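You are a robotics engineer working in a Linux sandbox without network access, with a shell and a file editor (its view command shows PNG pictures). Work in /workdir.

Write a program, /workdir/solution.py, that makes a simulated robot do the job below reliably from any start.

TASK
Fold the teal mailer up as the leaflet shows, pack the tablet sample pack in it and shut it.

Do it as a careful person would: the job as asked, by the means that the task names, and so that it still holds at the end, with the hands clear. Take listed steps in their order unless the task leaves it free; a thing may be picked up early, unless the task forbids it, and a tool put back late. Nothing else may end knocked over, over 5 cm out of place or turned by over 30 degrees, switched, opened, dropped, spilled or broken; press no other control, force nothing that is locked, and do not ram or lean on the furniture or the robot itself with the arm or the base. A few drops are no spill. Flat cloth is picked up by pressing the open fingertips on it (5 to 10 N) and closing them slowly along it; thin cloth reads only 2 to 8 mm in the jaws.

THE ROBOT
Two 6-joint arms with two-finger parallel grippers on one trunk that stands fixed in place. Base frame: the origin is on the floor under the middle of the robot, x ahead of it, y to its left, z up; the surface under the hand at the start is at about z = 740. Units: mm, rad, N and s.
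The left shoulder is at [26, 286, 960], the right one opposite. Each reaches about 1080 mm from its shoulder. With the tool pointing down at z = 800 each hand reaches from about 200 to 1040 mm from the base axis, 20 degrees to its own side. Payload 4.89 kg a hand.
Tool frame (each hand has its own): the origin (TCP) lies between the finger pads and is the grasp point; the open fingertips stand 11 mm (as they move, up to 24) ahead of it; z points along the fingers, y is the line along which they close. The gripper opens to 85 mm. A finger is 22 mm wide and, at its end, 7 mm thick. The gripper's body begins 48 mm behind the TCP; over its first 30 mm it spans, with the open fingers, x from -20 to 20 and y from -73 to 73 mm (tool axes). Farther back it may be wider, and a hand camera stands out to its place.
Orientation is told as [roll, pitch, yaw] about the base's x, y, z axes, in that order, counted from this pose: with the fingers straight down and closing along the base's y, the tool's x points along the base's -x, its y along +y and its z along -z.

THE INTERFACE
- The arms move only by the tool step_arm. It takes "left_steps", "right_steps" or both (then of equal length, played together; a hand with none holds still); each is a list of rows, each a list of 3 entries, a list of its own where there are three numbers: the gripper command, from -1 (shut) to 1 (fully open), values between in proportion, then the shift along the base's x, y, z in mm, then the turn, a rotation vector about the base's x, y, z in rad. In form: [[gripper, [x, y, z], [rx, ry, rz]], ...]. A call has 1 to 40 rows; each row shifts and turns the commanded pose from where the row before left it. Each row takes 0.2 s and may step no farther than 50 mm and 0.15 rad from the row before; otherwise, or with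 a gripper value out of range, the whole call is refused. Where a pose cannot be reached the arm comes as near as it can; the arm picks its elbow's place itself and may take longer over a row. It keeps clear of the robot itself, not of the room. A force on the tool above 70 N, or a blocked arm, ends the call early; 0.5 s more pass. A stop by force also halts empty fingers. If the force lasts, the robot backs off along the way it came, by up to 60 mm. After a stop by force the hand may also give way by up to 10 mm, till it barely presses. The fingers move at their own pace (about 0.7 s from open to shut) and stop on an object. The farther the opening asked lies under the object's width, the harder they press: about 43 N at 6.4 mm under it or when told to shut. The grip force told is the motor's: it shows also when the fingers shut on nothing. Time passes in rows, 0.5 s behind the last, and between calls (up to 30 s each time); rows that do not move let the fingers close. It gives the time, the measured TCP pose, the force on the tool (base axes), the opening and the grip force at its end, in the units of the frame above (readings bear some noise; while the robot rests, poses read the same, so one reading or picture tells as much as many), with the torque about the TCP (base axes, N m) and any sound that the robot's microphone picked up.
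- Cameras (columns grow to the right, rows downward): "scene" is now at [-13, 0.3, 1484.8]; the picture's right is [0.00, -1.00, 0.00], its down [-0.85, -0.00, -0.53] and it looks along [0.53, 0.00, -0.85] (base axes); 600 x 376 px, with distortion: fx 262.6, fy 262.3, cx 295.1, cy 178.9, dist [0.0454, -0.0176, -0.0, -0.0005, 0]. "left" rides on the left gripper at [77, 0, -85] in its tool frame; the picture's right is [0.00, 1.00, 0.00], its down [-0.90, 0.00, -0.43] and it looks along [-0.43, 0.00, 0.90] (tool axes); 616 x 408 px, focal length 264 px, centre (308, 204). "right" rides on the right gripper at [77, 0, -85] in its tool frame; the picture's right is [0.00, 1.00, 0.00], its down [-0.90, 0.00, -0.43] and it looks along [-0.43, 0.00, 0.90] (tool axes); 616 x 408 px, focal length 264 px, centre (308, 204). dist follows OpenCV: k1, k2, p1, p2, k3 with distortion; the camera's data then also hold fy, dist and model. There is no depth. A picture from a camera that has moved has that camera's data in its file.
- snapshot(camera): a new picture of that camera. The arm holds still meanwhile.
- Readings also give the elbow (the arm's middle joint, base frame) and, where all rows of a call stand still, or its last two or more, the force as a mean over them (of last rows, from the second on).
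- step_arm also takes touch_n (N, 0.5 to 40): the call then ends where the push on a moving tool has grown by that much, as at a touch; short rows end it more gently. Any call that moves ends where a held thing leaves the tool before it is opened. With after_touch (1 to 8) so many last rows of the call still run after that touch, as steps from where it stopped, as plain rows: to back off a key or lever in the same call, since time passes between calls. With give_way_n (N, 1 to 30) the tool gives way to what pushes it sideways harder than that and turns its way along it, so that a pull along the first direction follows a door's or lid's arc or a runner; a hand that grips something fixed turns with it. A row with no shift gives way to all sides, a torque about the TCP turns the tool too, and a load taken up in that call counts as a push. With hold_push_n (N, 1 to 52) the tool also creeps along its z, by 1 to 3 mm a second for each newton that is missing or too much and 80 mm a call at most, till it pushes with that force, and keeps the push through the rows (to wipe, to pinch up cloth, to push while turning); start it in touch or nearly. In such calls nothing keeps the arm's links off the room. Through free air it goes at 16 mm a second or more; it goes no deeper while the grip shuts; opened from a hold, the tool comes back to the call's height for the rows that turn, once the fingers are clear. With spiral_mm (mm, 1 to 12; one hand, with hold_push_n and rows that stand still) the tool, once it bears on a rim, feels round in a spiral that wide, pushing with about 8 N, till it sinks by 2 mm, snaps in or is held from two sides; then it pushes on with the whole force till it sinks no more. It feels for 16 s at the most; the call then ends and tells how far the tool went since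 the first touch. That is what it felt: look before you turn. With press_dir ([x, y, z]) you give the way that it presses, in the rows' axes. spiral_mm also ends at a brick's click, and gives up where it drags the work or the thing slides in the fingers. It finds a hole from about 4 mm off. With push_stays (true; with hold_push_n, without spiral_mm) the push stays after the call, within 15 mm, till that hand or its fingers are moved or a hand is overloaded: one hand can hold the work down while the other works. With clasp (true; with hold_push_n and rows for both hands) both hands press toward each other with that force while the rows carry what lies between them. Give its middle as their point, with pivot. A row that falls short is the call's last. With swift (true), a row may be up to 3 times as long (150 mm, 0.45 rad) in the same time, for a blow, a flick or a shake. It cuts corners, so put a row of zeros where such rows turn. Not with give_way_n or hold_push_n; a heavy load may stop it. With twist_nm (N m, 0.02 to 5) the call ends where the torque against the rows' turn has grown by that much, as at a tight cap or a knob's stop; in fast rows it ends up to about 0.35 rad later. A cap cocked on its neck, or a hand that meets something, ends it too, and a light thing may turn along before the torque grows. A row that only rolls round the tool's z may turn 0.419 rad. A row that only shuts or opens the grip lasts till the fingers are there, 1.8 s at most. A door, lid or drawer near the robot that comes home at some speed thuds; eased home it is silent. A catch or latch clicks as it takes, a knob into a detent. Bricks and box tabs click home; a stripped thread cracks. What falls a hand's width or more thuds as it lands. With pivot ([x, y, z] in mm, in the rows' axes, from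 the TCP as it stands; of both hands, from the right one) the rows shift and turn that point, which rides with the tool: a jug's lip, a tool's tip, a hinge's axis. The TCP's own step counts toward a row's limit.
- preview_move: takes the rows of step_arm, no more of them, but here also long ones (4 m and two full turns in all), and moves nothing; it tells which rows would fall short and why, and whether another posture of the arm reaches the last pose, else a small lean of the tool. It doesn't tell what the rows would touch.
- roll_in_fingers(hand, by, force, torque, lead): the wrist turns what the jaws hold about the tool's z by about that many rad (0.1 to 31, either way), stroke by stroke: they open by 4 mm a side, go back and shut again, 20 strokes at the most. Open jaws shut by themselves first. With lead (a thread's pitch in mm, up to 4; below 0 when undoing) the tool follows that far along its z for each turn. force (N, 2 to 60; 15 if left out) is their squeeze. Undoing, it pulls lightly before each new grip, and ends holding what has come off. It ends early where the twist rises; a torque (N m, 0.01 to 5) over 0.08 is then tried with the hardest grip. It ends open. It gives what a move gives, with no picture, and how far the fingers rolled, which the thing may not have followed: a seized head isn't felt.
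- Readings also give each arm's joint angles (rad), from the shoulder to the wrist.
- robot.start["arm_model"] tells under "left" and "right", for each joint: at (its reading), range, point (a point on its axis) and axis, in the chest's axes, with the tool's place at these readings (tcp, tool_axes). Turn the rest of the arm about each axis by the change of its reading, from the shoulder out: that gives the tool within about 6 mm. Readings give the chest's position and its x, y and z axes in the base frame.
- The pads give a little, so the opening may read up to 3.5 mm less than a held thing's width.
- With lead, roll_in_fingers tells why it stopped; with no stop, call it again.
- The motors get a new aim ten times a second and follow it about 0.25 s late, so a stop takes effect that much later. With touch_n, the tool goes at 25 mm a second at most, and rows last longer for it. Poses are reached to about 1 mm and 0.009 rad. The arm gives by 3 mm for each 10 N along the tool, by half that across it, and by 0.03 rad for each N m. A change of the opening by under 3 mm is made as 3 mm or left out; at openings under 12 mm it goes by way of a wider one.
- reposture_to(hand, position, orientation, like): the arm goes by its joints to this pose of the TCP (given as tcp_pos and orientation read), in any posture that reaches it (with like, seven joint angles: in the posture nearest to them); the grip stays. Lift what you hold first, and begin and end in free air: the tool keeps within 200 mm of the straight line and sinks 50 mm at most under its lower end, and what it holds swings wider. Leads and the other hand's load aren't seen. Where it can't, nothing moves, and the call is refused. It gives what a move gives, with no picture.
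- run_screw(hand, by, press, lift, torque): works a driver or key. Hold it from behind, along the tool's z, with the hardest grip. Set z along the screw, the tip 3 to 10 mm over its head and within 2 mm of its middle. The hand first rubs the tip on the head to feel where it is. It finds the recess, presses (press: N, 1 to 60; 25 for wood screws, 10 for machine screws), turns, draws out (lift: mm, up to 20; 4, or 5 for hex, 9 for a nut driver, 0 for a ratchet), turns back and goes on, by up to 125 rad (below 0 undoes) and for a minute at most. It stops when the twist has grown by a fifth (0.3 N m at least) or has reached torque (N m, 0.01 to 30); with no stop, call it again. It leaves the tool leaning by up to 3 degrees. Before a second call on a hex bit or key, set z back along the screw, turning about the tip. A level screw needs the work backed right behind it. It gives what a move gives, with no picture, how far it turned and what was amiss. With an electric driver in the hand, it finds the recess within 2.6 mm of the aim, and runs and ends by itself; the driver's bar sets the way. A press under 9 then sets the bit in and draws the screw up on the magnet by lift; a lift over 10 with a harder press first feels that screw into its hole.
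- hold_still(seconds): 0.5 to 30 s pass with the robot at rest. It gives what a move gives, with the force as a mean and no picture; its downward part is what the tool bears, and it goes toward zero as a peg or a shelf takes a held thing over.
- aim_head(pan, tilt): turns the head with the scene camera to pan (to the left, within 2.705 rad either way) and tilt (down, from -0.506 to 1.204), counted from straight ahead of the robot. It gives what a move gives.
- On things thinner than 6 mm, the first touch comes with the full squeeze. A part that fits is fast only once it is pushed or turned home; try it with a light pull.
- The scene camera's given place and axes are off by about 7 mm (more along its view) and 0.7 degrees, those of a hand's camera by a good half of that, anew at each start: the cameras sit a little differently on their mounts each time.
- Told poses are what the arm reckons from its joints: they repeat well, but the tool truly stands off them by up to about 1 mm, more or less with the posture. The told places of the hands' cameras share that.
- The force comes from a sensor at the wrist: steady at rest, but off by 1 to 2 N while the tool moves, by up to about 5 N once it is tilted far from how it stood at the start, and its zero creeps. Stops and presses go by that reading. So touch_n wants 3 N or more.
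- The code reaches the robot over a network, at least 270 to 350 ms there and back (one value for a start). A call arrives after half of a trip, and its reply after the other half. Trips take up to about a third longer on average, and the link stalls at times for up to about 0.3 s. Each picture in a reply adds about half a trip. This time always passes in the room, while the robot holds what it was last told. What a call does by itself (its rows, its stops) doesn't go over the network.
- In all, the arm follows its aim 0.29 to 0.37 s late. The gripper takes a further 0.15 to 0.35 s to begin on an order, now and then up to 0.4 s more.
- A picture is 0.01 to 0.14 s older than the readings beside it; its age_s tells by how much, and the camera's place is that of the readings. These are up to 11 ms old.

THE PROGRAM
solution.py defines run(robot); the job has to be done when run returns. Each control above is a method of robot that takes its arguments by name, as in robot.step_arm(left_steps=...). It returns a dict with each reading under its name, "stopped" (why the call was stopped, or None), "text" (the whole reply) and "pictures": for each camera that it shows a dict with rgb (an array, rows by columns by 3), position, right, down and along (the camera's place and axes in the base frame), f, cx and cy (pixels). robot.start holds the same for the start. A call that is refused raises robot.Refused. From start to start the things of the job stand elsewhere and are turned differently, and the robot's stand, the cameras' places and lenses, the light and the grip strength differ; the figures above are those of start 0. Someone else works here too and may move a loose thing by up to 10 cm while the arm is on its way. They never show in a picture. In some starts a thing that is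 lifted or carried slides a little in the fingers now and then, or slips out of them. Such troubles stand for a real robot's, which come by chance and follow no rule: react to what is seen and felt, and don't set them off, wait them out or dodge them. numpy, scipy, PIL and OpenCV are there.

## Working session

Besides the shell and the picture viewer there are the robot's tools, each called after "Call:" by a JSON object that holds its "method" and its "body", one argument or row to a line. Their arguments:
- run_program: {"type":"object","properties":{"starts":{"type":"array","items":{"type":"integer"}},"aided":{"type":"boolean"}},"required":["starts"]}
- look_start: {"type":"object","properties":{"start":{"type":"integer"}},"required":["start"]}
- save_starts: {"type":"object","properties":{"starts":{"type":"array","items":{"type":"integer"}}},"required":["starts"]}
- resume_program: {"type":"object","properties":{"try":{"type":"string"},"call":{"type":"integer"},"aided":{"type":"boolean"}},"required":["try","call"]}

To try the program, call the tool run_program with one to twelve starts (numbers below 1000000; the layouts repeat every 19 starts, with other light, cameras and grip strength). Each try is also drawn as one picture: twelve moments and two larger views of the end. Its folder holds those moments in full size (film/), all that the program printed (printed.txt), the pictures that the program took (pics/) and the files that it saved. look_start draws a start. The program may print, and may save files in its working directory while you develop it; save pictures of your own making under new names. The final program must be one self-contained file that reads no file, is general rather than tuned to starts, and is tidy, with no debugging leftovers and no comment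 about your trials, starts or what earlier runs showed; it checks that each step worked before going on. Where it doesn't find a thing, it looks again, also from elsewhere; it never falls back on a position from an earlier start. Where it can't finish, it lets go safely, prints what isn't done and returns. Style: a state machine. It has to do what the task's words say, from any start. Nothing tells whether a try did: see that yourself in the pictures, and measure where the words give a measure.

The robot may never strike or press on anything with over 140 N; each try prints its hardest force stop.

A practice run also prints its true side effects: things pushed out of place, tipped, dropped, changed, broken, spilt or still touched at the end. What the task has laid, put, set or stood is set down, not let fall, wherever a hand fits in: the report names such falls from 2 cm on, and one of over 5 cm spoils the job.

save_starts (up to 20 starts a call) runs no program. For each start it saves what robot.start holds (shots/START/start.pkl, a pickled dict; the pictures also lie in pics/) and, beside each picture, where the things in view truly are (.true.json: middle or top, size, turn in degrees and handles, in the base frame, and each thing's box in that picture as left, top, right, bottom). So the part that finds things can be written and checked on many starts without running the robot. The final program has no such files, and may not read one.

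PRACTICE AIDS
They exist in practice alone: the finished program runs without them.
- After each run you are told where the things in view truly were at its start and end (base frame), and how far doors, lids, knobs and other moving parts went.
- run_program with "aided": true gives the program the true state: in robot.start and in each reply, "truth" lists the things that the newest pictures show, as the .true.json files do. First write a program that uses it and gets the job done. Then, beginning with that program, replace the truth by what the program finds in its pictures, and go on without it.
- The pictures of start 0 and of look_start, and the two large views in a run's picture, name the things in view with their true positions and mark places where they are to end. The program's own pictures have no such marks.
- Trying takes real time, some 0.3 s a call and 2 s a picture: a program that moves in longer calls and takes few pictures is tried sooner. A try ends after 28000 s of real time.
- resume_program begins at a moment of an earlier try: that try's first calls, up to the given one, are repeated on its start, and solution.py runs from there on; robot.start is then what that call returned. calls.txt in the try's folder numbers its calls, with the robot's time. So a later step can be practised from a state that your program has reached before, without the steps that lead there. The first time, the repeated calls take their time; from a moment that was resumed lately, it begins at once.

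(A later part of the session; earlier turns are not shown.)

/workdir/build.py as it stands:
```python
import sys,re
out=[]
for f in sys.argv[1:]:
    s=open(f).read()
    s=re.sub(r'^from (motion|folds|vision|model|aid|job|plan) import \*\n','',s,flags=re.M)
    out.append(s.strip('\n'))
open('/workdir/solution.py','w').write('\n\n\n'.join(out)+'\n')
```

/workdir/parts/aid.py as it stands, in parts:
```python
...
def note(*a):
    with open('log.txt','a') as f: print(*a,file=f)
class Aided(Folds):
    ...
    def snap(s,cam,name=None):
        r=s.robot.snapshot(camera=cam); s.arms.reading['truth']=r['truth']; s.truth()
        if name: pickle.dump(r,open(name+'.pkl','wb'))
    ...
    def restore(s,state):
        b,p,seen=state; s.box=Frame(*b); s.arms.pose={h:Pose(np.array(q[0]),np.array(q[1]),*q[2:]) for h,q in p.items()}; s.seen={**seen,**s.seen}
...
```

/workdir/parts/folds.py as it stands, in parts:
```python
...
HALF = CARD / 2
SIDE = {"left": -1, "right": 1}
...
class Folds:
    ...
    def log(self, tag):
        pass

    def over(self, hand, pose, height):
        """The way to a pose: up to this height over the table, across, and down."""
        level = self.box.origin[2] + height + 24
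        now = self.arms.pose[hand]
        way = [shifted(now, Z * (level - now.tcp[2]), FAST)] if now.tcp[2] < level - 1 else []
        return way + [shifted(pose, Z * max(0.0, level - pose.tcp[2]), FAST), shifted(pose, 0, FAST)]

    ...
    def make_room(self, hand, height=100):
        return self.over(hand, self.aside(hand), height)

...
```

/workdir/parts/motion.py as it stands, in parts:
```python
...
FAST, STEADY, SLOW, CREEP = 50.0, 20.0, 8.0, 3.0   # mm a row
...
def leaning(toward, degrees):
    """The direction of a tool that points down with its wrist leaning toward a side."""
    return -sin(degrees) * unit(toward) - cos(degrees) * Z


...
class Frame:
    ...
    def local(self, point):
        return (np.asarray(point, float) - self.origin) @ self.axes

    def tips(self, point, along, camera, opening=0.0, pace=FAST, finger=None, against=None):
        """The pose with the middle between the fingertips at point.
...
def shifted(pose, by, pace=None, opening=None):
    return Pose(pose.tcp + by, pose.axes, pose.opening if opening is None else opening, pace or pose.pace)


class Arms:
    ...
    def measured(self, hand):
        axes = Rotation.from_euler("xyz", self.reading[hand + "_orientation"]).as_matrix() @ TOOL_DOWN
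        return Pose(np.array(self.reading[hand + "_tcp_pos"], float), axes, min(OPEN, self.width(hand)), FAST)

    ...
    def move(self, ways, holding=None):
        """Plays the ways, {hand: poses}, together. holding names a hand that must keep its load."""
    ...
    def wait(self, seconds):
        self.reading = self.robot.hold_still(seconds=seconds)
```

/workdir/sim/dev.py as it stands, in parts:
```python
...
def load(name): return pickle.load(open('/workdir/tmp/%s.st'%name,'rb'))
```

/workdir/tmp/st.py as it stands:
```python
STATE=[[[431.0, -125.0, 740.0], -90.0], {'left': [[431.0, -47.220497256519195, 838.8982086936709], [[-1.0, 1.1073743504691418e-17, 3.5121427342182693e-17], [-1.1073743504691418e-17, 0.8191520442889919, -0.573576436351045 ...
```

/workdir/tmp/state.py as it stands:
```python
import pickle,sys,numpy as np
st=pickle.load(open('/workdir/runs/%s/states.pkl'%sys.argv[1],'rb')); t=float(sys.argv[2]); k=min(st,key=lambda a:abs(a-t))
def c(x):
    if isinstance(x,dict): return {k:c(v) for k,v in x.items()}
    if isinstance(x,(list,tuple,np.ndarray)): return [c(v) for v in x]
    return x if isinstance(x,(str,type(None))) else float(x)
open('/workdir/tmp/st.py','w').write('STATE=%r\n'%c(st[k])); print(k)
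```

```bash
cd /workdir && cat tmp/top.py tmp/geo.py && cat runs/025_start0/log.txt | cut -c1-260 && ls runs/025_start0 runs/025_start0/film | head -60
```

```text
import cv2,numpy as np,pickle,json
def proj(p,X):
    d=X-np.array(p['position']); z=d@p['along']; x=d@p['right']/z; y=d@p['down']/z
    if 'dist' in p:
        k1,k2,p1,p2,k3=p['dist']; r=x*x+y*y; f=1+k1*r+k2*r*r+k3*r**3
        x,y=x*f+2*p1*x*y+p2*(r+2*x*x),y*f+p1*(r+2*y*y)+2*p2*x*y
    return p['f']*x+p['cx'],p.get('fy',p['f'])*y+p['cy']
S=.36
y,x=np.meshgrid(np.arange(500,-750,-1/S),np.arange(1150,150,-1/S))
X=np.stack([x,y,x*0+740],-1)
ims=[]
for s in range(19):
    p=pickle.load(open(f'shots/{s}/start.pkl','rb'))['pictures']['scene']
    a,b=proj(p,X)
    im=cv2.remap(p['rgb'][:,:,::-1].copy(),a.astype('f4'),b.astype('f4'),cv2.INTER_LINEAR)
    for xx in range(200,1150,200): cv2.line(im,(0,int((1150-xx)*S)),(999,int((1150-xx)*S)),(0,0,0),1); cv2.putText(im,str(xx),(0,int((1150-xx)*S)),0,.4,(0,0,255),1)
    for yy in range(-600,500,200): cv2.line(im,(int((500-yy)*S),0),(int((500-yy)*S),999),(0,0,0) if yy else (0,0,255),1)
    cv2.putText(im,str(s),(10,30),0,1,(0,0,255),2); ims.append(im)
    for c in('scene','left','right'):
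        for t in json.load(open(f'shots/{s}/pics/000_{c}.true.json'))['things']:
            if 'leaflet' in t['name'] and c=='scene': print(s,t['centre'],t['yaw'])
ims.append(im*0)
cv2.imwrite('tmp/a.png',np.vstack([np.hstack(ims[i:i+4]) for i in range(0,20,4)]))
import json,numpy as np,pickle
for s in range(19):
    T={}
    for c in ['scene','left','right']:
        for t in json.load(open(f'shots/{s}/pics/000_{c}.true.json'))['things']: T[t['name']]=t
    m=T['teal mailer'];p=T.get('tablet sample pack')
    d=pickle.load(open(f'shots/{s}/start.pkl','rb'))
    v=np.array([-np.sin(np.radians(m['yaw'])),np.cos(np.radians(m['yaw']))])
    print(s,m['centre'],m['size'],m['yaw'],'liddir',round(np.degrees(np.arctan2(v[1],v[0]))),'| pack',p['centre'],p['size'],p['yaw'],'| chest',d['chest position'], 'f',d['pictures']['scene']['f'],d['pictures']['left']['f'],d['pictures']['left']['rgb'].shape,d['pictures']['scene']['position'])
names=set()
for s in range(19):
    T={}
    for c in ['scene','left','right']:
        for t in json.load(open(f'shots/{s}/pics/000_{c}.true.json'))['things']: T[t['name']]=t
    names|=set(T)
    if s in(1,2,7,12):
        m=T['teal mailer'];a=np.radians(m['yaw']);R=np.array([[np.cos(a),np.sin(a)],[-np.sin(a),np.cos(a)]])
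        print('---',s)
        for n,t in sorted(T.items()):
            if 'mailer' in n:
                L=lambda p:np.round(R@(np.array(p[:2])-m['centre'][:2]),1)
                print(n,{k:(L(t[k]) if k!='handles' else L(t[k][0])) for k in ['centre','pivot','handles','top'] if k in t},t.get('size'),t.get('now'),t.get('shut_open'), np.round(R@t['axis'][:2],2) if 'axis' in t else '')
            elif 'plug' not in n: print(n,t)
print(names)
190.2 rolled    l[-2, 1, 3] e1 w32 r[5, -2, 18] e8 w3 [0, 1, 1] 0 0 B=89 F=90 Lbe=90 Lfe=90 Liw=51 Low=89 Lwt=98 Rbe=85 Rfe=88 Riw=34
193.0 pinched   l[-2, 1, 2] e1 w9 r[3, -3, 21] e8 w3 [0, 1, 2] 0 0 B=89 F=90 Lbe=90 Lfe=90 Liw=109 Low=90 Lwt=71 Rbe=85 Rfe=88 Riw=34
195.3 seated    l[-6, -3, 16] e6 w9 r[2, -3, 20] e8 w3 [0, 1, 1] 0 0 B=89 F=90 Lbe=90 Lfe=90 Liw=108 Low=90 Lwt=72 Rbe=85 Rfe=88 Riw=34
197.9 side      l[0, 0, -1] e1 w30 r[3, -2, 18] e7 w3 [0, 1, 2] 0 0 B=89 F=90 Lbe=90 Lfe=90 Liw=103 Low=90 Lwt=76 Rbe=85 Rfe=88 Riw=34
214.8 tilted    l[0, 0, -1] e1 w3 r[2, 0, 2] e1 w0 [-1, -1, 12] 0 6 B=89 F=89 Lbe=90 Lfe=90 Liw=102 Low=90 Lwt=77 Rbe=85 Rfe=88
217.0 under     l[-4, -4, 21] e8 w3 r[3, 0, 2] e1 w0 [0, 0, 2] 0 0 B=89 F=90 Lbe=90 Lfe=90 Liw=102 Low=90 Lwt=78 Rbe=85 Rfe=88 Riw=5 Row=10 Rwt=6
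221.2 outer up  l[-2, -2, 16] e8 w3 r[3, 0, 2] e2 w0 [0, 0, 2] 0 0 B=89 F=90 Lbe=90 Lfe=90 Liw=101 Low=90 Lwt=78 Rbe=90 Rfe=90 Riw=13 Row=90 Rwt=41
225.2 rolled    l[-3, 0, 17] e8 w3 r[4, 0, 4] e2 w32 [0, 0, 1] 0 0 B=89 F=90 Lbe=90 Lfe=90 Liw=101 Low=90 Lwt=78 Rbe=90 Rfe=90 Riw=48 Row=90 Rwt=99
228.7 pinched   l[-2, -2, 20] e8 w3 r[4, 1, 2] e1 w10 [0, 0, 2] 0 0 B=89 F=90 Lbe=90 Lfe=90 Liw=101 Low=90 Lwt=78 Rbe=90 Rfe=90 Riw=102 Row=90 Rwt=78
231.2 seated    l[-2, 0, 15] e8 w3 r[6, -3, 20] e8 w9 [0, 0, 1] 0 0 B=89 F=90 Lbe=90 Lfe=90 Liw=101 Low=90 Lwt=78 Rbe=90 Rfe=90 Riw=101 Row=90 Rwt=79
233.6 side      l[-1, -1, 17] e8 w3 r[1, 0, 0] e0 w30 [0, 0, 2] 0 0 B=89 F=90 Lbe=90 Lfe=90 Liw=101 Low=90 Lwt=78 Rbe=90 Rfe=90 Riw=99 Row=90 Rwt=80
240.9 sides     l[0, 0, 0] e1 w0 r[1, 0, 1] e1 w0 [0, -1, 1] 0 0 B=89 F=90 Lbe=90 Lfe=90 Liw=101 Low=90 Lwt=78 Rbe=90 Rfe=90 Riw=99 Row=90 Rwt=80
pack [640.0, 169.0, 754.0] -180.0
pack [640.0, 169.0, 754.0] -180.0
248.6 picked    l[0, -1, -1] e2 w52 r[1, 0, 2] e1 w0 [0, -1, 1] 0 0 B=89 F=90 Lbe=90 Lfe=90 Liw=101 Low=90 Lwt=78 Rbe=90 Rfe=90 Riw=99 Row=90 Rwt=80
257.9 down      l[0, 0, 6] e2 w52 r[1, -6, 28] e9 w0 [0, -1, 1] 0 0 B=89 F=90 Lbe=90 Lfe=90 Liw=101 Low=90 Lwt=78 lid=-2 Rbe=90 Rfe=90 Riw=98 Row=90 Rwt=81
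261.4 packed    l[0, 1, 0] e2 w58 r[1, -3, 25] e9 w0 [0, 0, 1] 0 0 B=89 F=90 Lbe=90 Lfe=90 Liw=101 Low=90 Lwt=78 Rbe=90 Rfe=90 Riw=98 Row=90 Rwt=82
{'name': 'tablet sample pack', 'centre': [429.0, -127.0, 757.0], 'size': [110.0, 52.0, 28.0], 'yaw': 90.0, 'tilt': 0, 'foot_top_z': [743.0, 771.0]}
279.5 wing 90   l[-4, 0, -2] e2 w0 r[4, -4, 19] e7 w3 [-1, 0, 3] 0 1 B=91 F=91 Lbe=90 Lfe=90 Liw=100 Llw=89 Low=90 Lwt=79 lid=6 Rbe=90 Rfe=90 Riw=98 Row=90 Rwt=82
285.9 wing over l[-1, -3, -1] e1 w0 r[1, -1, 18] e7 w3 [0, 2, 1] -1 0 B=88 F=90 Lbe=90 Lfe=90 Liw=100 Llw=167 Low=90 Lwt=79 lid=-4 Rbe=90 Rfe=90 Riw=98 Row=90 Rwt=82
288.7 wing      l[1, 0, -1] e1 w0 r[1, -2, 20] e7 w3 [0, 2, 2] -1 0 B=88 F=90 Lbe=90 Lfe=90 Liw=100 Llw=96 Low=90 Lwt=79 Rbe=90 Rfe=90 Riw=98 Row=90 Rwt=82
305.3 wing 90   l[-4, -3, 16] e6 w3 r[4, 1, 1] e2 w0 [0, 0, 3] 0 1 B=91 F=91 Lbe=90 Lfe=90 Liw=100 Llw=96 Low=90 Lwt=79 lid=6 Rbe=90 Rfe=90 Riw=98 Rlw=87 Row=90 Rwt=82
311.7 wing over l[-5, 0, 14] e5 w3 r[3, -2, 2] e2 w0 [-2, 2, 1] 1 0 B=87 F=90 Lbe=90 Lfe=90 Liw=100 Llw=96 Low=90 Lwt=79 lid=-4 Rbe=90 Rfe=90 Riw=98 Rlw=161 Row=90 Rwt=82
314.4 wing      l[-5, -1, 16] e5 w3 r[1, 0, 1] e2 w0 [-1, 1, 2] 0 0 B=88 F=90 Lbe=90 Lfe=90 Liw=100 Llw=96 Low=90 Lwt=79 Rbe=90 Rfe=90 Riw=98 Rlw=93 Row=90 Rwt=82
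330.4 forked    l[0, 0, -1] e2 w5 r[2, -4, 26] e9 w0 [0, 0, 1] 0 0 B=88 F=90 Lbe=90 Lfe=90 Liw=100 Llw=96 Low=90 Lwt=79 Rbe=90 Rfe=90 Riw=97 Rlw=93 Row=90 Rwt=82
334.2 tuck over l[0, -1, 8] e4 w6 r[2, -3, 26] e9 w0 [0, 0, 1] 0 0 B=84 F=90 Lbe=90 Lfe=90 Liw=100 Llw=96 Low=90 Lwt=79 lid=-14 Rbe=90 Rfe=90 Riw=97 Rlw=93 Row=90 Rwt=82 tuck=82
337.8 tuck      l[0, 0, 0] e2 w40 r[2, -2, 25] e9 w0 [-1, 0, 1] 1 0 B=88 F=90 Lbe=90 Lfe=90 Liw=100 Llw=96 Low=90 Lwt=79 Rbe=90 Rfe=90 Riw=97 Rlw=93 Row=90 Rwt=82 tuck=39
337.8 tuck      l[0, 0, 0] e2 w40 r[2, -2, 25] e9 w0 [-1, 0, 1] 1 0 B=88 F=90 Lbe=90 Lfe=90 Liw=100 Llw=96 Low=90 Lwt=79 Rbe=90 Rfe=90 Riw=97 Rlw=93 Row=90 Rwt=82 tuck=39
344.2 cornered  l[1, -1, 9] e3 w31 r[2, -1, 24] e9 w0 [-1, 0, 1] 1 0 B=91 F=90 Lbe=90 Lfe=90 Liw=100 Llw=96 Low=90 Lwt=79 lid=12 Rbe=90 Rfe=90 Riw=97 Rlw=93 Row=90 Rwt=82 tuck=114
347.4 entered   l[0, 1, 1] e1 w31 r[2, -1, 25] e9 w0 [-1, 0, 1] 1 0 B=91 F=90 Lbe=90 Lfe=90 Liw=100 Llw=96 Low=90 Lwt=79 lid=70 Rbe=90 Rfe=90 Riw=97 Rlw=93 Row=90 Rwt=82 tuck=111
351.1 down      l[0, 0, 2] e1 w31 r[2, -1, 24] e9 w0 [-1, 0, 1] 1 0 B=91 F=89 Lbe=90 Lfe=90 Liw=100 Llw=96 Low=90 Lwt=79 lid=91 Rbe=90 Rfe=90 Riw=97 Rlw=93 Row=90 Rwt=82 tuck=88
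359.0 shut      l[-1, 0, -1] e1 w31 r[2, -1, 25] e9 w0 [-1, 0, 1] 1 0 B=91 F=89 Lbe=90 Lfe=90 Liw=100 Llw=96 Low=90 Lwt=79 lid=91 Rbe=90 Rfe=90 Riw=97 Rlw=93 Row=90 Rwt=82 tuck=88
366.5 end       l[0, 0, -1] e2 w0 r[1, 0, 1] e1 w0 [-1, 0, 1] 0 0 B=91 F=89 Lbe=90 Lfe=90 Liw=100 Llw=96 Low=90 Lwt=79 lid=91 Rbe=90 Rfe=90 Riw=97 Rlw=93 Row=90 Rwt=82 tuck=88
runs/025_start0:
calls.txt
film
film.png
log.txt
pics
printed.txt
shut_left.pkl
shut_scene.pkl
sides_left.pkl
sides_right.pkl
sides_scene.pkl
solution.py
states.pkl
tuck_scene.pkl
wings_left.pkl
wings_scene.pkl

runs/025_start0/film:
00_0s.png
01_19s.png
02_48s.png
03_68s.png
04_98s.png
05_121s.png
06_163s.png
07_198s.png
08_241s.png
09_294s.png
10_338s.png
11_368s.png
```

```bash
cd /workdir && python tmp/top.py > /dev/null && python tmp/geo.py | head -19 | cut -c1-260 && cat runs/025_start0/calls.txt | cut -c1-220 | tail -50; cat runs/025_start0/printed.txt | head
```

```text
0 [462.0, -131.0, 741.0] [186.0, 113.0, 3.0] -58.0 liddir 32 | pack [451.0, 106.0, 754.0] [110.0, 52.0, 28.0] -131.0 | chest [0.0, -0.2, 960.0] f 262.6 264.5 (408, 616, 3) [-1.3000e+01  3.0000e-01  1.4848e+03]
1 [445.0, -94.0, 741.0] [186.0, 113.0, 3.0] 177.0 liddir -93 | pack [346.0, 159.0, 754.0] [110.0, 52.0, 28.0] 46.0 | chest [-0.1, 0.1, 959.9] f 312.1 264.5 (408, 616, 3) [ -17.    -5.8 1481. ]
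2 [414.0, -125.0, 741.0] [186.0, 113.0, 3.0] -172.0 liddir -82 | pack [405.0, 59.0, 754.0] [110.0, 52.0, 28.0] -151.0 | chest [0.1, -0.1, 959.9] f 288.6 264.5 (408, 616, 3) [ -16.8    1.9 1481.1]
3 [708.0, -123.0, 741.0] [186.0, 113.0, 3.0] -41.0 liddir 49 | pack [656.0, 158.0, 754.0] [110.0, 52.0, 28.0] -104.0 | chest [0.2, 0.1, 960.0] f 250.1 264.5 (408, 616, 3) [  -2.8    4.5 1497.5]
4 [410.0, -225.0, 741.0] [186.0, 113.0, 3.0] 20.0 liddir 110 | pack [315.0, 179.0, 754.0] [110.0, 52.0, 28.0] -128.0 | chest [-0.2, 0.0, 960.0] f 289.2 264.5 (408, 616, 3) [ -17.5   -3.9 1480.5]
5 [475.0, -153.0, 741.0] [186.0, 113.0, 3.0] 128.0 liddir -142 | pack [423.0, 146.0, 754.0] [110.0, 52.0, 28.0] -2.0 | chest [0.1, 0.1, 960.0] f 279.1 264.5 (408, 616, 3) [ -13.2    1.6 1484.6]
6 [514.0, -219.0, 741.0] [186.0, 113.0, 3.0] -126.0 liddir -36 | pack [580.0, 124.0, 754.0] [110.0, 52.0, 28.0] -137.0 | chest [-0.1, 0.1, 960.1] f 250.7 264.5 (408, 616, 3) [  -8.2   -3.7 1490.2]
7 [457.0, -170.0, 741.0] [186.0, 113.0, 3.0] -108.0 liddir -18 | pack [594.0, 111.0, 754.0] [110.0, 52.0, 28.0] 74.0 | chest [0.1, 0.1, 959.9] f 262.3 264.5 (408, 616, 3) [ -12.1  -12.1 1486.8]
8 [422.0, -116.0, 741.0] [186.0, 113.0, 3.0] 151.0 liddir -119 | pack [385.0, 111.0, 754.0] [110.0, 52.0, 28.0] 145.0 | chest [0.1, 0.0, 960.0] f 273.0 264.5 (408, 616, 3) [ -18.1  -15.7 1481.4]
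9 [416.0, -155.0, 741.0] [186.0, 113.0, 3.0] -73.0 liddir 17 | pack [496.0, 113.0, 754.0] [110.0, 52.0, 28.0] 18.0 | chest [0.2, 0.0, 960.0] f 287.0 264.5 (408, 616, 3) [ -17.2  -19.1 1483.2]
10 [399.0, -222.0, 741.0] [186.0, 113.0, 3.0] -79.0 liddir 11 | pack [402.0, 102.0, 754.0] [110.0, 52.0, 28.0] 131.0 | chest [0.3, -0.1, 960.0] f 279.3 264.5 (408, 616, 3) [ -16.2  -12.6 1482.7]
11 [472.0, -124.0, 741.0] [186.0, 113.0, 3.0] -54.0 liddir 36 | pack [439.0, 252.0, 754.0] [110.0, 52.0, 28.0] -119.0 | chest [-0.1, 0.1, 959.9] f 246.8 264.5 (408, 616, 3) [ -14.3   12.3 1484.5]
12 [592.0, -79.0, 741.0] [186.0, 113.0, 3.0] -7.0 liddir 83 | pack [735.0, 254.0, 754.0] [110.0, 52.0, 28.0] 100.0 | chest [-0.1, 0.1, 960.0] f 314.9 264.5 (408, 616, 3) [  -4.7    2.3 1494.6]
13 [405.0, -184.0, 741.0] [186.0, 113.0, 3.0] -149.0 liddir -59 | pack [553.0, 48.0, 754.0] [110.0, 52.0, 28.0] -144.0 | chest [0.1, 0.1, 960.0] f 261.6 264.5 (408, 616, 3) [ -15.8  -18.6 1484.3]
14 [411.0, -198.0, 741.0] [186.0, 113.0, 3.0] -10.0 liddir 80 | pack [400.0, 134.0, 754.0] [110.0, 52.0, 28.0] 39.0 | chest [-0.1, 0.0, 959.9] f 268.1 264.5 (408, 616, 3) [ -14.5   -9.9 1483.9]
15 [455.0, -92.0, 741.0] [186.0, 113.0, 3.0] 156.0 liddir -114 | pack [522.0, 81.0, 754.0] [110.0, 52.0, 28.0] -174.0 | chest [-0.0, 0.0, 960.1] f 249.1 264.5 (408, 616, 3) [ -13.7    3.7 1484.1]
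16 [500.0, -203.0, 741.0] [186.0, 113.0, 3.0] -31.0 liddir 59 | pack [427.0, 134.0, 754.0] [110.0, 52.0, 28.0] -51.0 | chest [-0.1, -0.0, 960.2] f 304.4 264.5 (408, 616, 3) [ -12.   -10.8 1486.7]
17 [377.0, -1.0, 741.0] [186.0, 113.0, 3.0] 165.0 liddir -105 | pack [447.0, 173.0, 754.0] [110.0, 52.0, 28.0] 9.0 | chest [0.1, -0.0, 959.9] f 236.5 264.5 (408, 616, 3) [ -21.6   19.6 1479.4]
18 [420.0, -144.0, 741.0] [186.0, 113.0, 3.0] -125.0 liddir -35 | pack [575.0, 94.0, 754.0] [110.0, 52.0, 28.0] -133.0 | chest [-0.1, -0.2, 959.9] f 234.8 264.5 (408, 616, 3) [ -13.1    3.  1484.8]
58 214.8 s step_arm
59 217.0 s step_arm
60 221.2 s step_arm
61 225.2 s step_arm
62 228.7 s step_arm
63 231.2 s step_arm
64 233.6 s step_arm
65 235.6 s step_arm
66 240.9 s step_arm
67 241.2 s snapshot
68 241.7 s snapshot
69 242.1 s snapshot
70 242.6 s snapshot
71 244.9 s step_arm
72 245.2 s snapshot
73 248.6 s step_arm
74 253.1 s step_arm
75 257.9 s step_arm
76 261.4 s step_arm
77 264.6 s step_arm
78 264.9 s snapshot
79 268.8 s step_arm
80 274.4 s step_arm
81 274.7 s snapshot
82 279.5 s step_arm
83 285.9 s step_arm
84 288.7 s step_arm
85 294.2 s step_arm
86 300.3 s step_arm
87 300.6 s snapshot
88 305.3 s step_arm
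89 311.7 s step_arm
90 314.4 s step_arm
91 319.8 s step_arm
92 320.1 s snapshot
93 320.6 s snapshot
94 325.3 s step_arm
95 330.4 s step_arm
96 334.2 s step_arm
97 337.8 s step_arm
98 338.1 s snapshot
99 344.2 s step_arm
100 347.4 s step_arm
101 351.1 s step_arm
102 356.0 s hold_still
103 359.0 s step_arm
104 362.7 s step_arm
105 366.5 s hold_still
106 366.8 s snapshot
107 367.3 s snapshotException ignored on flushing sys.stdout:
BrokenPipeError: [Errno 32] Broken pipe
```

View /workdir/tmp/a.png

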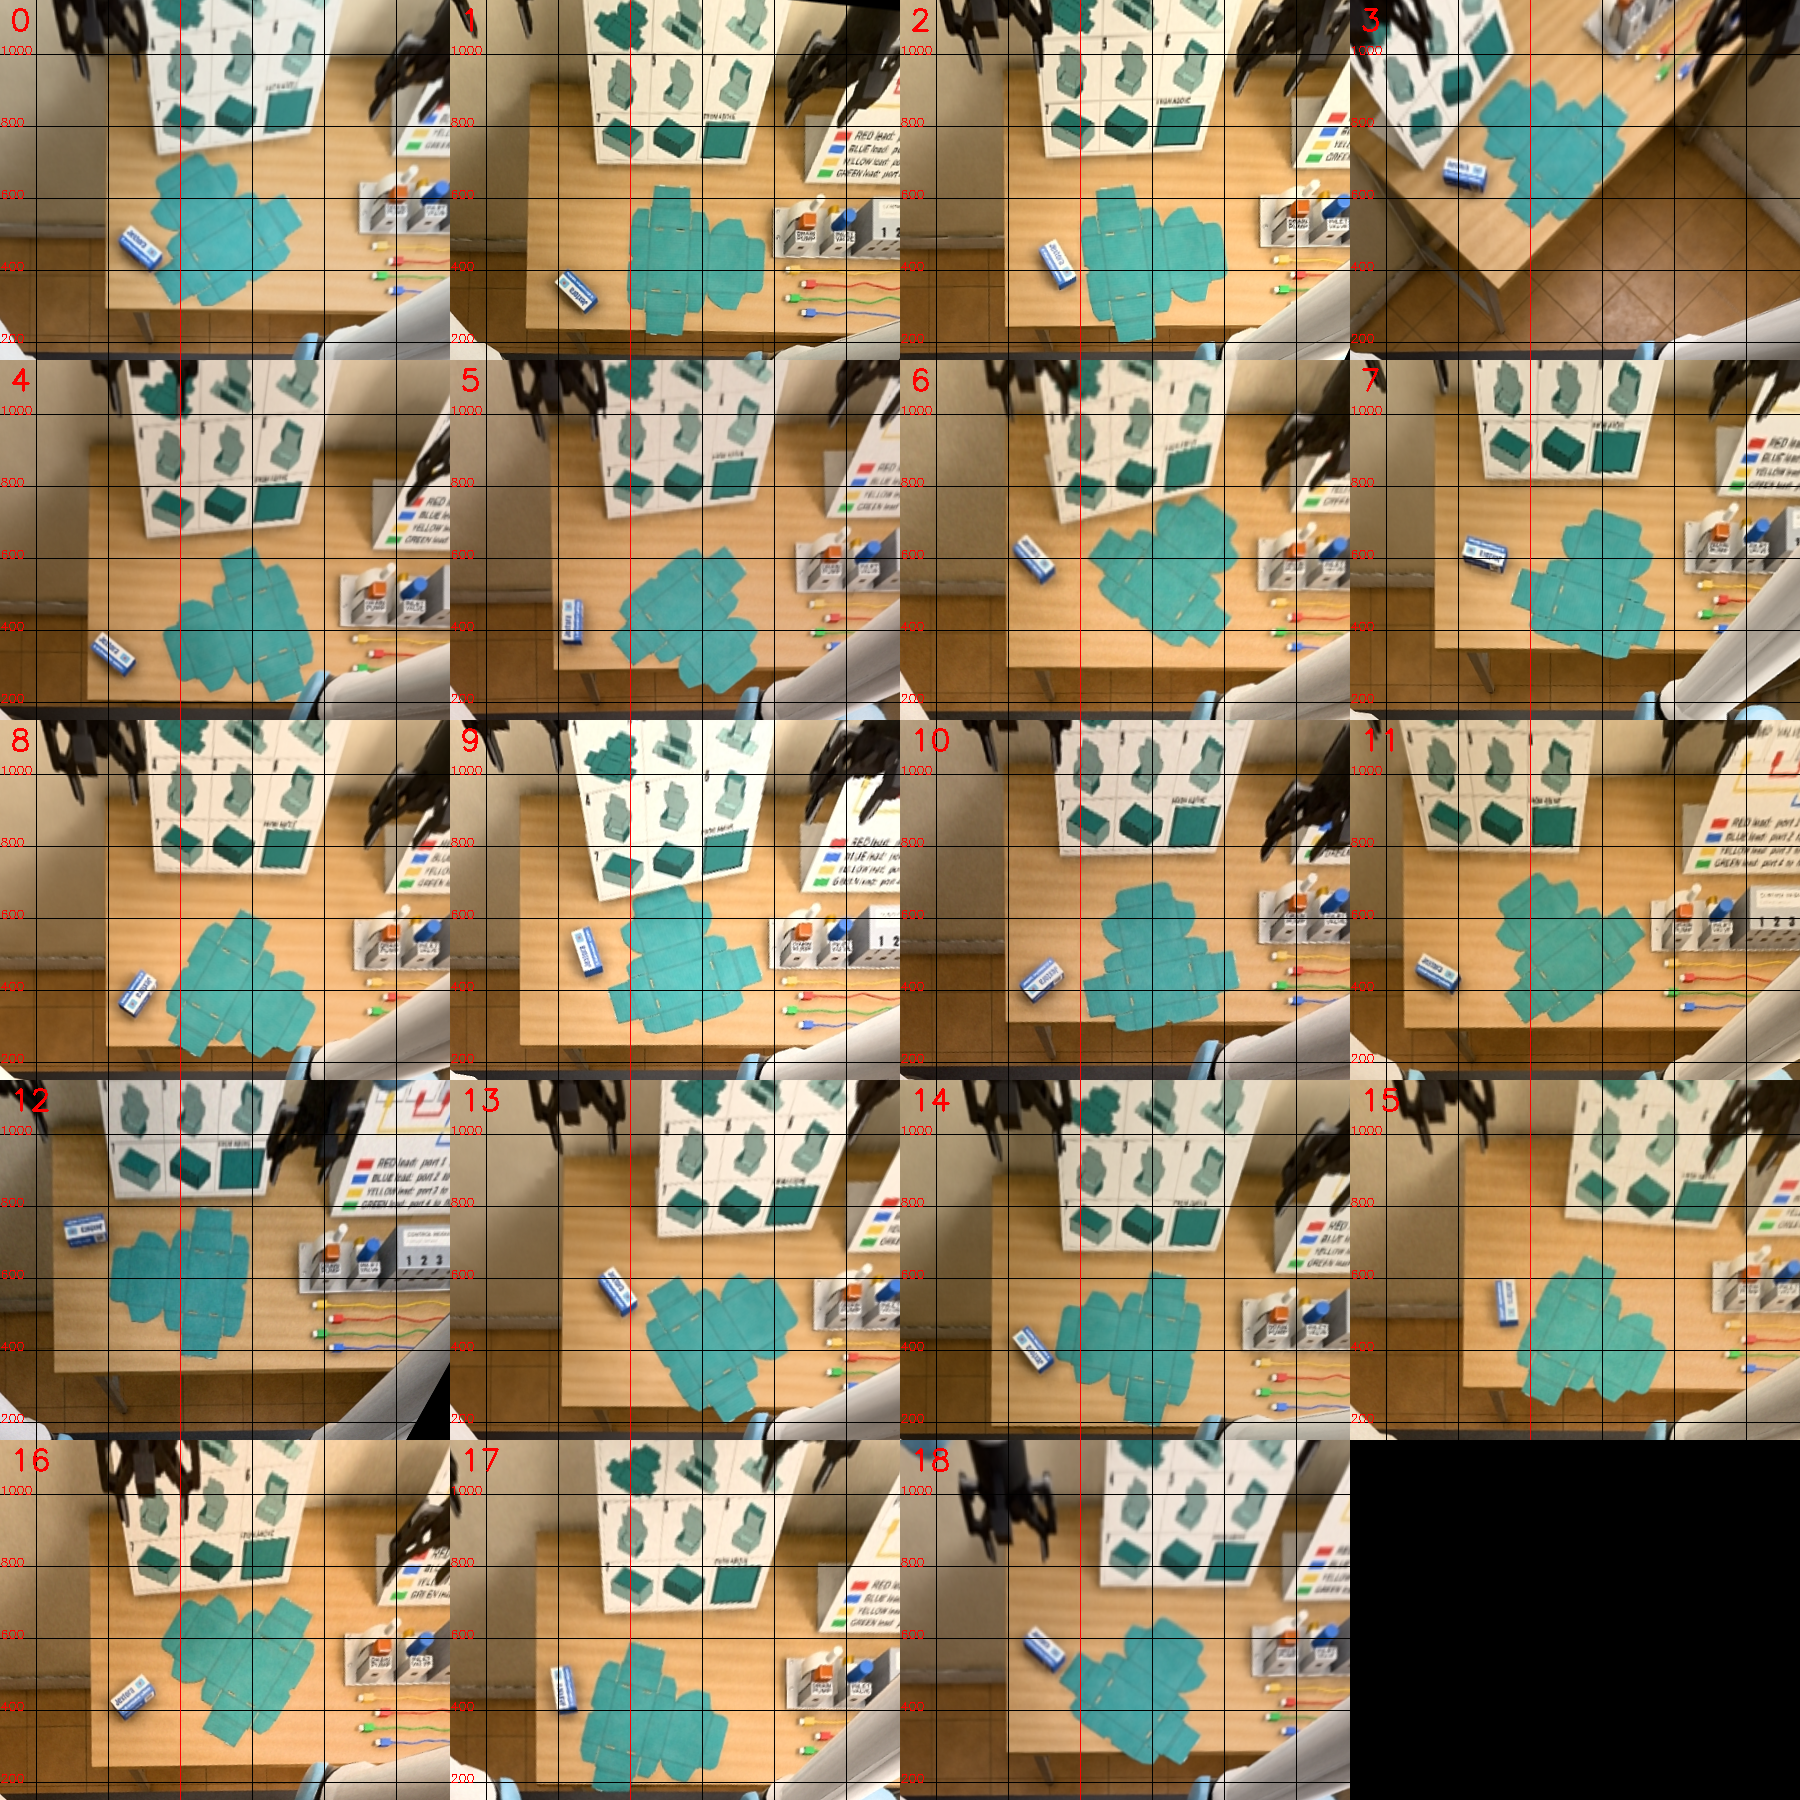

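View /workdir/start0/pics/000_scene.png

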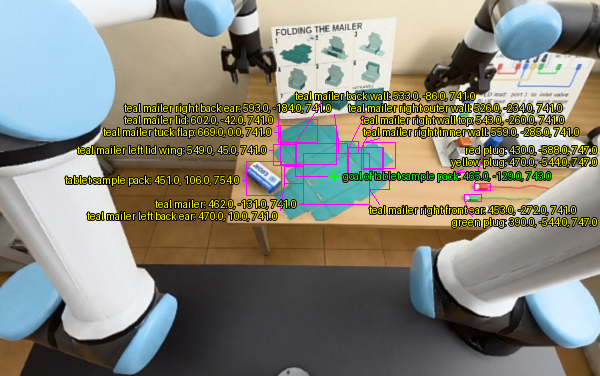

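```bash
cd /workdir && cat > tmp/mos.py <<'E'
import sys,pickle,cv2,numpy as np
ims=[]
for f in sys.argv[2:]:
    r=pickle.load(open('/workdir/runs/'+f+'.pkl','rb'))
    for c,p in r['pictures'].items():
        im=p['rgb'][:,:,::-1].copy()
        if c=='scene': im=cv2.resize(im[40:244,170:478],(616,408),interpolation=cv2.INTER_CUBIC)
        cv2.putText(im,f,(4,14),0,.5,(0,0,255),1); ims.append(im)
n=int(sys.argv[1]); ims+=[ims[0]*0]*(-len(ims)%n)
cv2.imwrite('/workdir/tmp/a.png',np.vstack([np.hstack(ims[i:i+n]) for i in range(0,len(ims),n)]))
E
python tmp/mos.py 3 015_start1/r0 015_start12/r1 024_start0/walls_scene 024_start0/ears_left 025_start0/sides_left 025_start0/sides_scene 025_start0/wings_left 025_start0/shut_left 025_start0/shut_scene; python -c "
import pickle
r=pickle.load(open('runs/025_start0/sides_left.pkl','rb')); print(r.keys()); print(r['text'][:1500])"
```

```text
dict_keys(['stopped', 'text', 'taken', 'truth', 'pictures'])
taken
```

View /workdir/tmp/a.png

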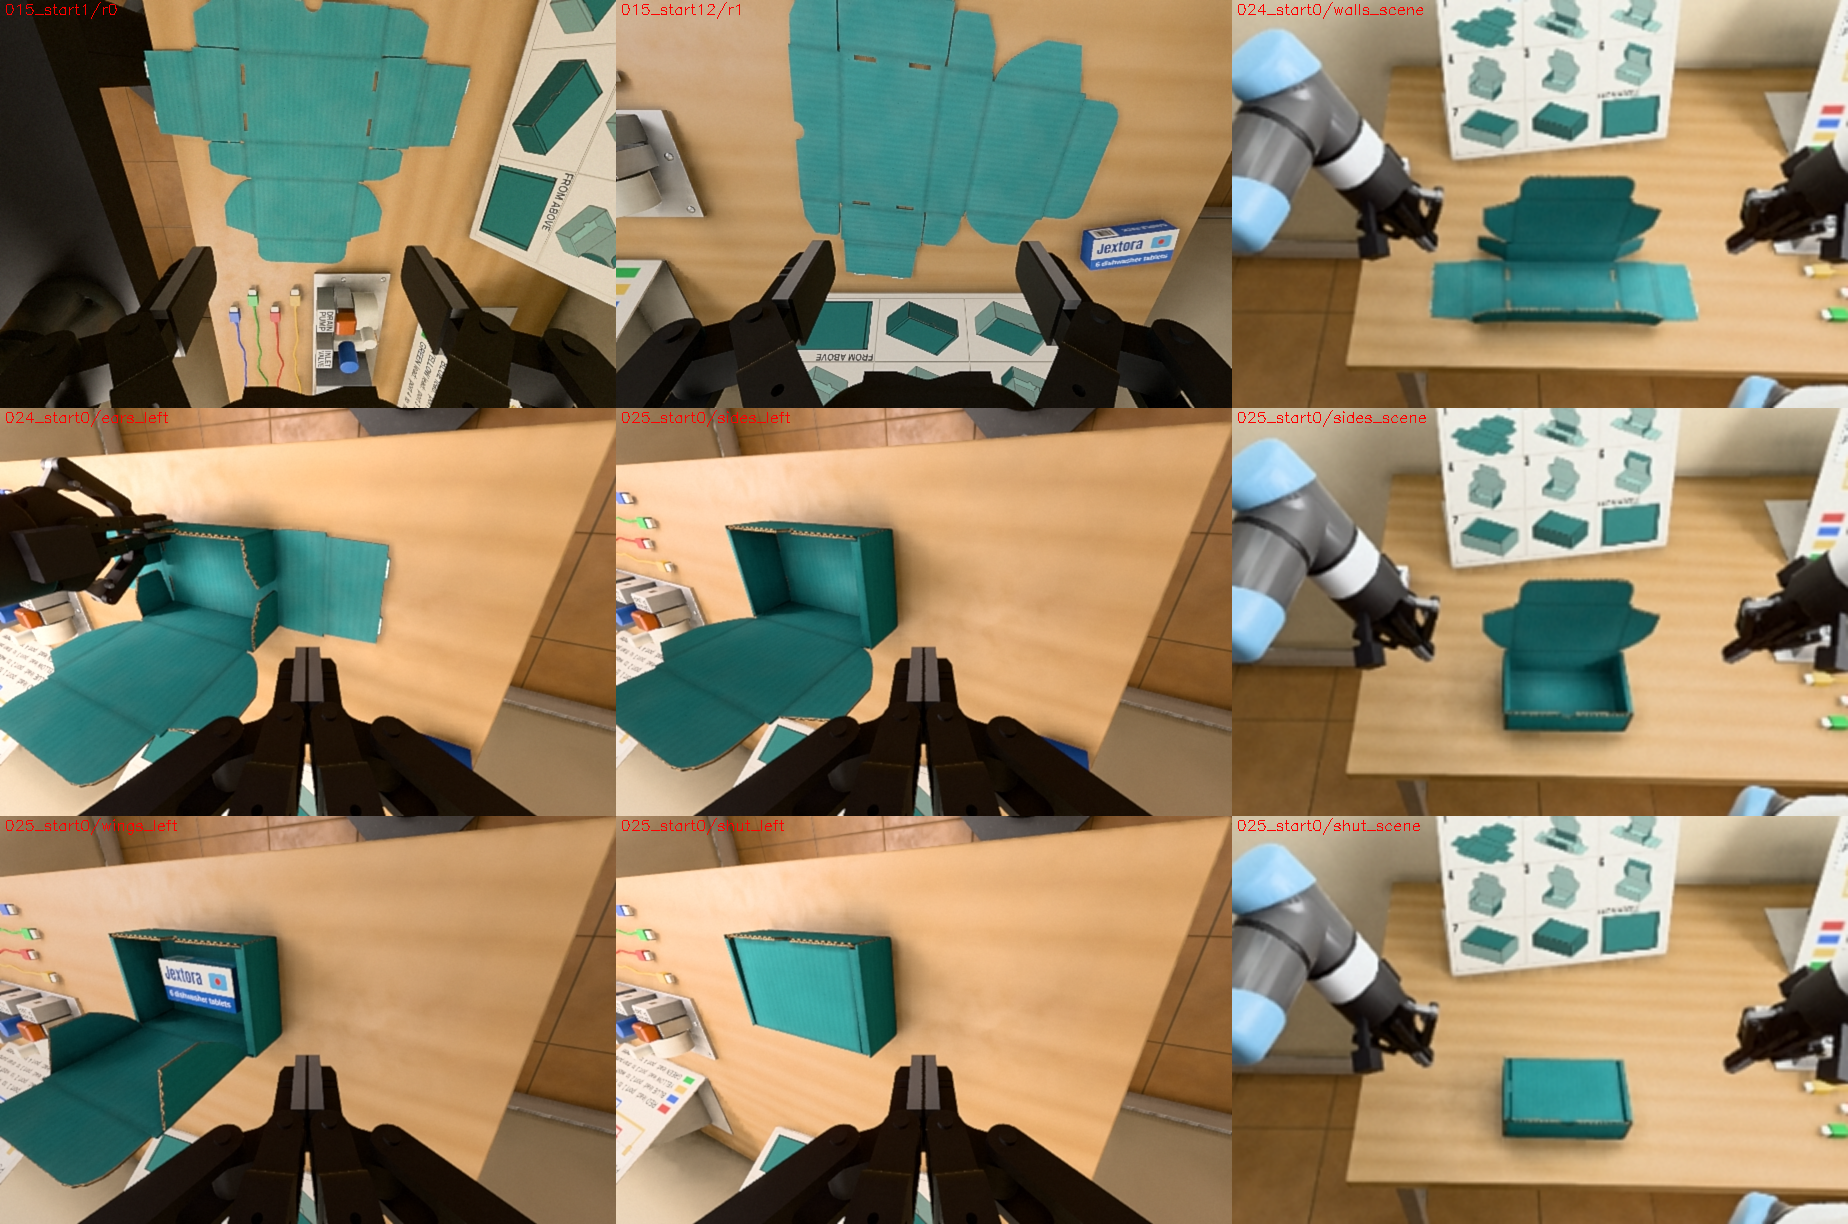

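```bash
cd /workdir && python tmp/state.py 025_start0 240.9 && cat >> parts/aid.py <<'E'
class Spy:
    """Logs sounds and stops of every call."""
    def __init__(s,robot): s.robot=robot; s.start=robot.start; s.Refused=robot.Refused; s.n=0
    def __getattr__(s,name):
        def call(**k):
            r=getattr(s.robot,name)(**k); s.n+=1
            extra={a:b for a,b in r.items() if not a.startswith(('left_','right_','chest','head')) and a not in('t','text','pictures','truth','taken') and b}
            if extra: note('   #%d'%s.n,r.get('t'),extra)
            with open('texts.txt','a') as f: print('#%d'%s.n,name,r['text'],file=f)
            return r
        return call
E
cat > tmp/e9.py <<'E'
def run(robot):
    robot=Spy(robot); j=Aided(robot); a=j.arms; j.restore(STATE)
    try:
        h='left'; out=SIDE[h]*X
        pose=j.box.tips(89*out+57.8*Z,leaning(out,10),out,against=Z)
        a.move({h:j.over(h,shifted(pose,10*Z),90)}); j.log('above')
        for d in(1,5,10,15,20):
            a.move({h:[shifted(pose,-d*Z,CREEP)]*3}); j.log('press %d'%d); note(j.box.local(a.measured(h).tcp).round(1))
        a.wait(4); j.log('held')
        a.move({h:[shifted(pose,15*Z,CREEP)]}); j.log('off'); a.move({h:j.make_room(h)}); j.snap(h,'seat_left'); j.log('away')
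        h='right'; out=SIDE[h]*X
        def pinch(opening,height,pace=CREEP): return j.box.tips((93+HALF-max(opening,9.8)/2)*out+height*Z,-Z,-Y,opening,pace)
        a.move({h:j.over(h,pinch(9,70)._replace(opening=30),90)+[pinch(9,40,SLOW)._replace(opening=30)]+[pinch(0,40)]*5}); j.log('gripped')
        for d in(5,10,15,20):
            a.move({h:[pinch(0,40-d)]*3}); j.log('down %d'%d); note(j.box.local(a.measured(h).tcp).round(1))
        a.move({h:[pinch(0,38)]+[pinch(9,38)._replace(opening=30)]*3+[pinch(9,75,STEADY)._replace(opening=30)]}); j.log('off')
        a.move({h:j.make_room(h)}); j.snap(h,'seat_right'); j.snap('scene','seat_scene'); j.log('away')
    except Trouble as e: note('TROUBLE',e); j.log('trouble')
E
python build.py parts/motion.py parts/folds.py parts/aid.py tmp/st.py tmp/e9.py && python -m py_compile solution.py
```

```text
240.9
```

Call:
{"method": "resume_program", "body": {
  "try": "025_start0",
  "call": 66,
  "aided": true
}}

```text
start 0: the program ran to its end; ended at 285 s after 19 calls; force stops 0; side effects: none; picture: runs/026_start0/film.png
truly, at the start (base frame, mm): teal mailer middle [462.0, -131.0, 741.0], turned -58.0 degrees; tablet sample pack middle [451.0, 106.0, 754.0], turned -131.0 degrees; teal mailer inside top [465.0, -129.0, 743.0], turned -58.0 degrees; teal mailer left lid wing middle [549.0, 45.0, 741.0], turned to 0.0 degrees (shut 90.0, open 0.0); teal mailer tuck flap middle [669.0, 0.0, 741.0], turned to -0.0 degrees (shut 90.0, open 0.0); teal mailer right inner wall middle [559.0, -285.0, 741.0], turned to 0.0 degrees (shut 90.0, open 0.0); teal mailer right wall top middle [543.0, -260.0, 741.0], turned to 0.0 degrees (shut 90.0, open 0.0); teal mailer lid middle [602.0, -42.0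, 741.0], turned to -0.0 degrees (shut 90.0, open 0.0); yellow plug middle [470.0, -544.0, 747.0], turned 0.0 degrees; teal mailer right front ear middle [453.0, -272.0, 741.0], turned to -0.0 degrees (shut 90.0, open 0.0); teal mailer right outer wall middle [526.0, -234.0, 741.0], turned to -0.0 degrees (shut 90.0, open 0.0); teal mailer left back ear middle [470.0, 10.0, 741.0], turned to 0.0 degrees (shut 90.0, open 0.0); teal mailer right back ear middle [593.0, -184.0, 741.0], turned to 0.0 degrees (shut 90.0, open 0.0); green plug middle [390.0, -544.0, 747.0], turned 0.0 degrees; red plug middle [430.0, -588.0, 747.0], turned 0.0 degrees; teal mailer back wall middle [533.0, -86.0, 741.0], turned to -0.0 degrees (shut 90.0, open 0.0)
truly, at the end (base frame, mm): teal mailer middle [429.0, -124.0, 741.0], turned -90.0 degrees; tablet sample pack middle [640.0, 169.0, 754.0], turned -180.0 degrees; teal mailer inside top [433.0, -124.0, 743.0], turned -90.0 degrees; teal mailer left lid wing middle [487.0, -22.0, 853.0], turned to 0.4 degrees (shut 90.0, open 0.0); teal mailer right lid wing middle [487.0, -226.0, 853.0], turned to 0.0 degrees (shut 90.0, open 0.0); teal mailer left wall top middle [429.0, -33.0, 797.0], turned to 84.3 degrees (shut 90.0, open 0.0); teal mailer right wall top middle [429.0, -214.0, 797.0], turned to 85.2 degrees (shut 90.0, open 0.0); teal mailer left outer wall middle [429.0, -30.0, 769.0], turned to 89.5 degrees (shut 90.0, open 0.0); teal mailer left inner wall middle [429.0, -37.0, 770.0], turned to 94.9 degrees (shut 90.0, open 0.0); teal mailer right outer wall middle [429.0, -217.0, 769.0], turned to 89.5 degrees (shut 90.0, open 0.0); teal mailer right inner wall middle [429.0, -210.0, 770.0], turned to 94.0 degrees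 (shut 90.0, open 0.0); teal mailer left back ear middle [461.0, -34.0, 768.0], turned to 89.5 degrees (shut 90.0, open 0.0); teal mailer right back ear middle [461.0, -214.0, 768.0], turned to 89.5 degrees (shut 90.0, open 0.0); teal mailer tuck flap middle [489.0, -124.0, 930.0], turned to 0.9 degrees (shut 90.0, open 0.0); teal mailer lid middle [487.0, -124.0, 851.0], turned to -0.4 degrees (shut 90.0, open 0.0); teal mailer front wall middle [372.0, -124.0, 769.0], turned to 89.8 degrees (shut 90.0, open 0.0)
truly, parts that move: teal mailer left lid wing turns from 90 (shut) to 0 (open) degrees: 0 at the start, 0 to 0.6 on the way, 0.4 at the end; teal mailer tuck flap turns from 90 (shut) to 0 (open) degrees: -0 at the start, -0 to 0.9 on the way, 0.9 at the end; teal mailer right inner wall turns from 90 (shut) to 0 (open) degrees: 0 at the start, 0 to 99.6 on the way, 94 at the end; teal mailer right wall top turns from 90 (shut) to 0 (open) degrees: 0 at the start, 0 to 85.2 on the way, 85.2 at the end; teal mailer lid turns from 90 (shut) to 0 (open) degrees: -0 at the start, -0.5 to -0 on the way, -0.4 at the end; teal mailer right front ear turns from 90 (shut) to 0 (open) degrees: -0 at the start, -0 to 90.1 on the way, 89.5 at the end; teal mailer right outer wall turns from 90 (shut) to 0 (open) degrees: -0 at the start, -0 to 90.5 on the way, 89.5 at the end; teal mailer left back ear turns from 90 (shut) to 0 (open) degrees: 0 at the start, 0 to 90.1 on the way, 89.5 at the end
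```

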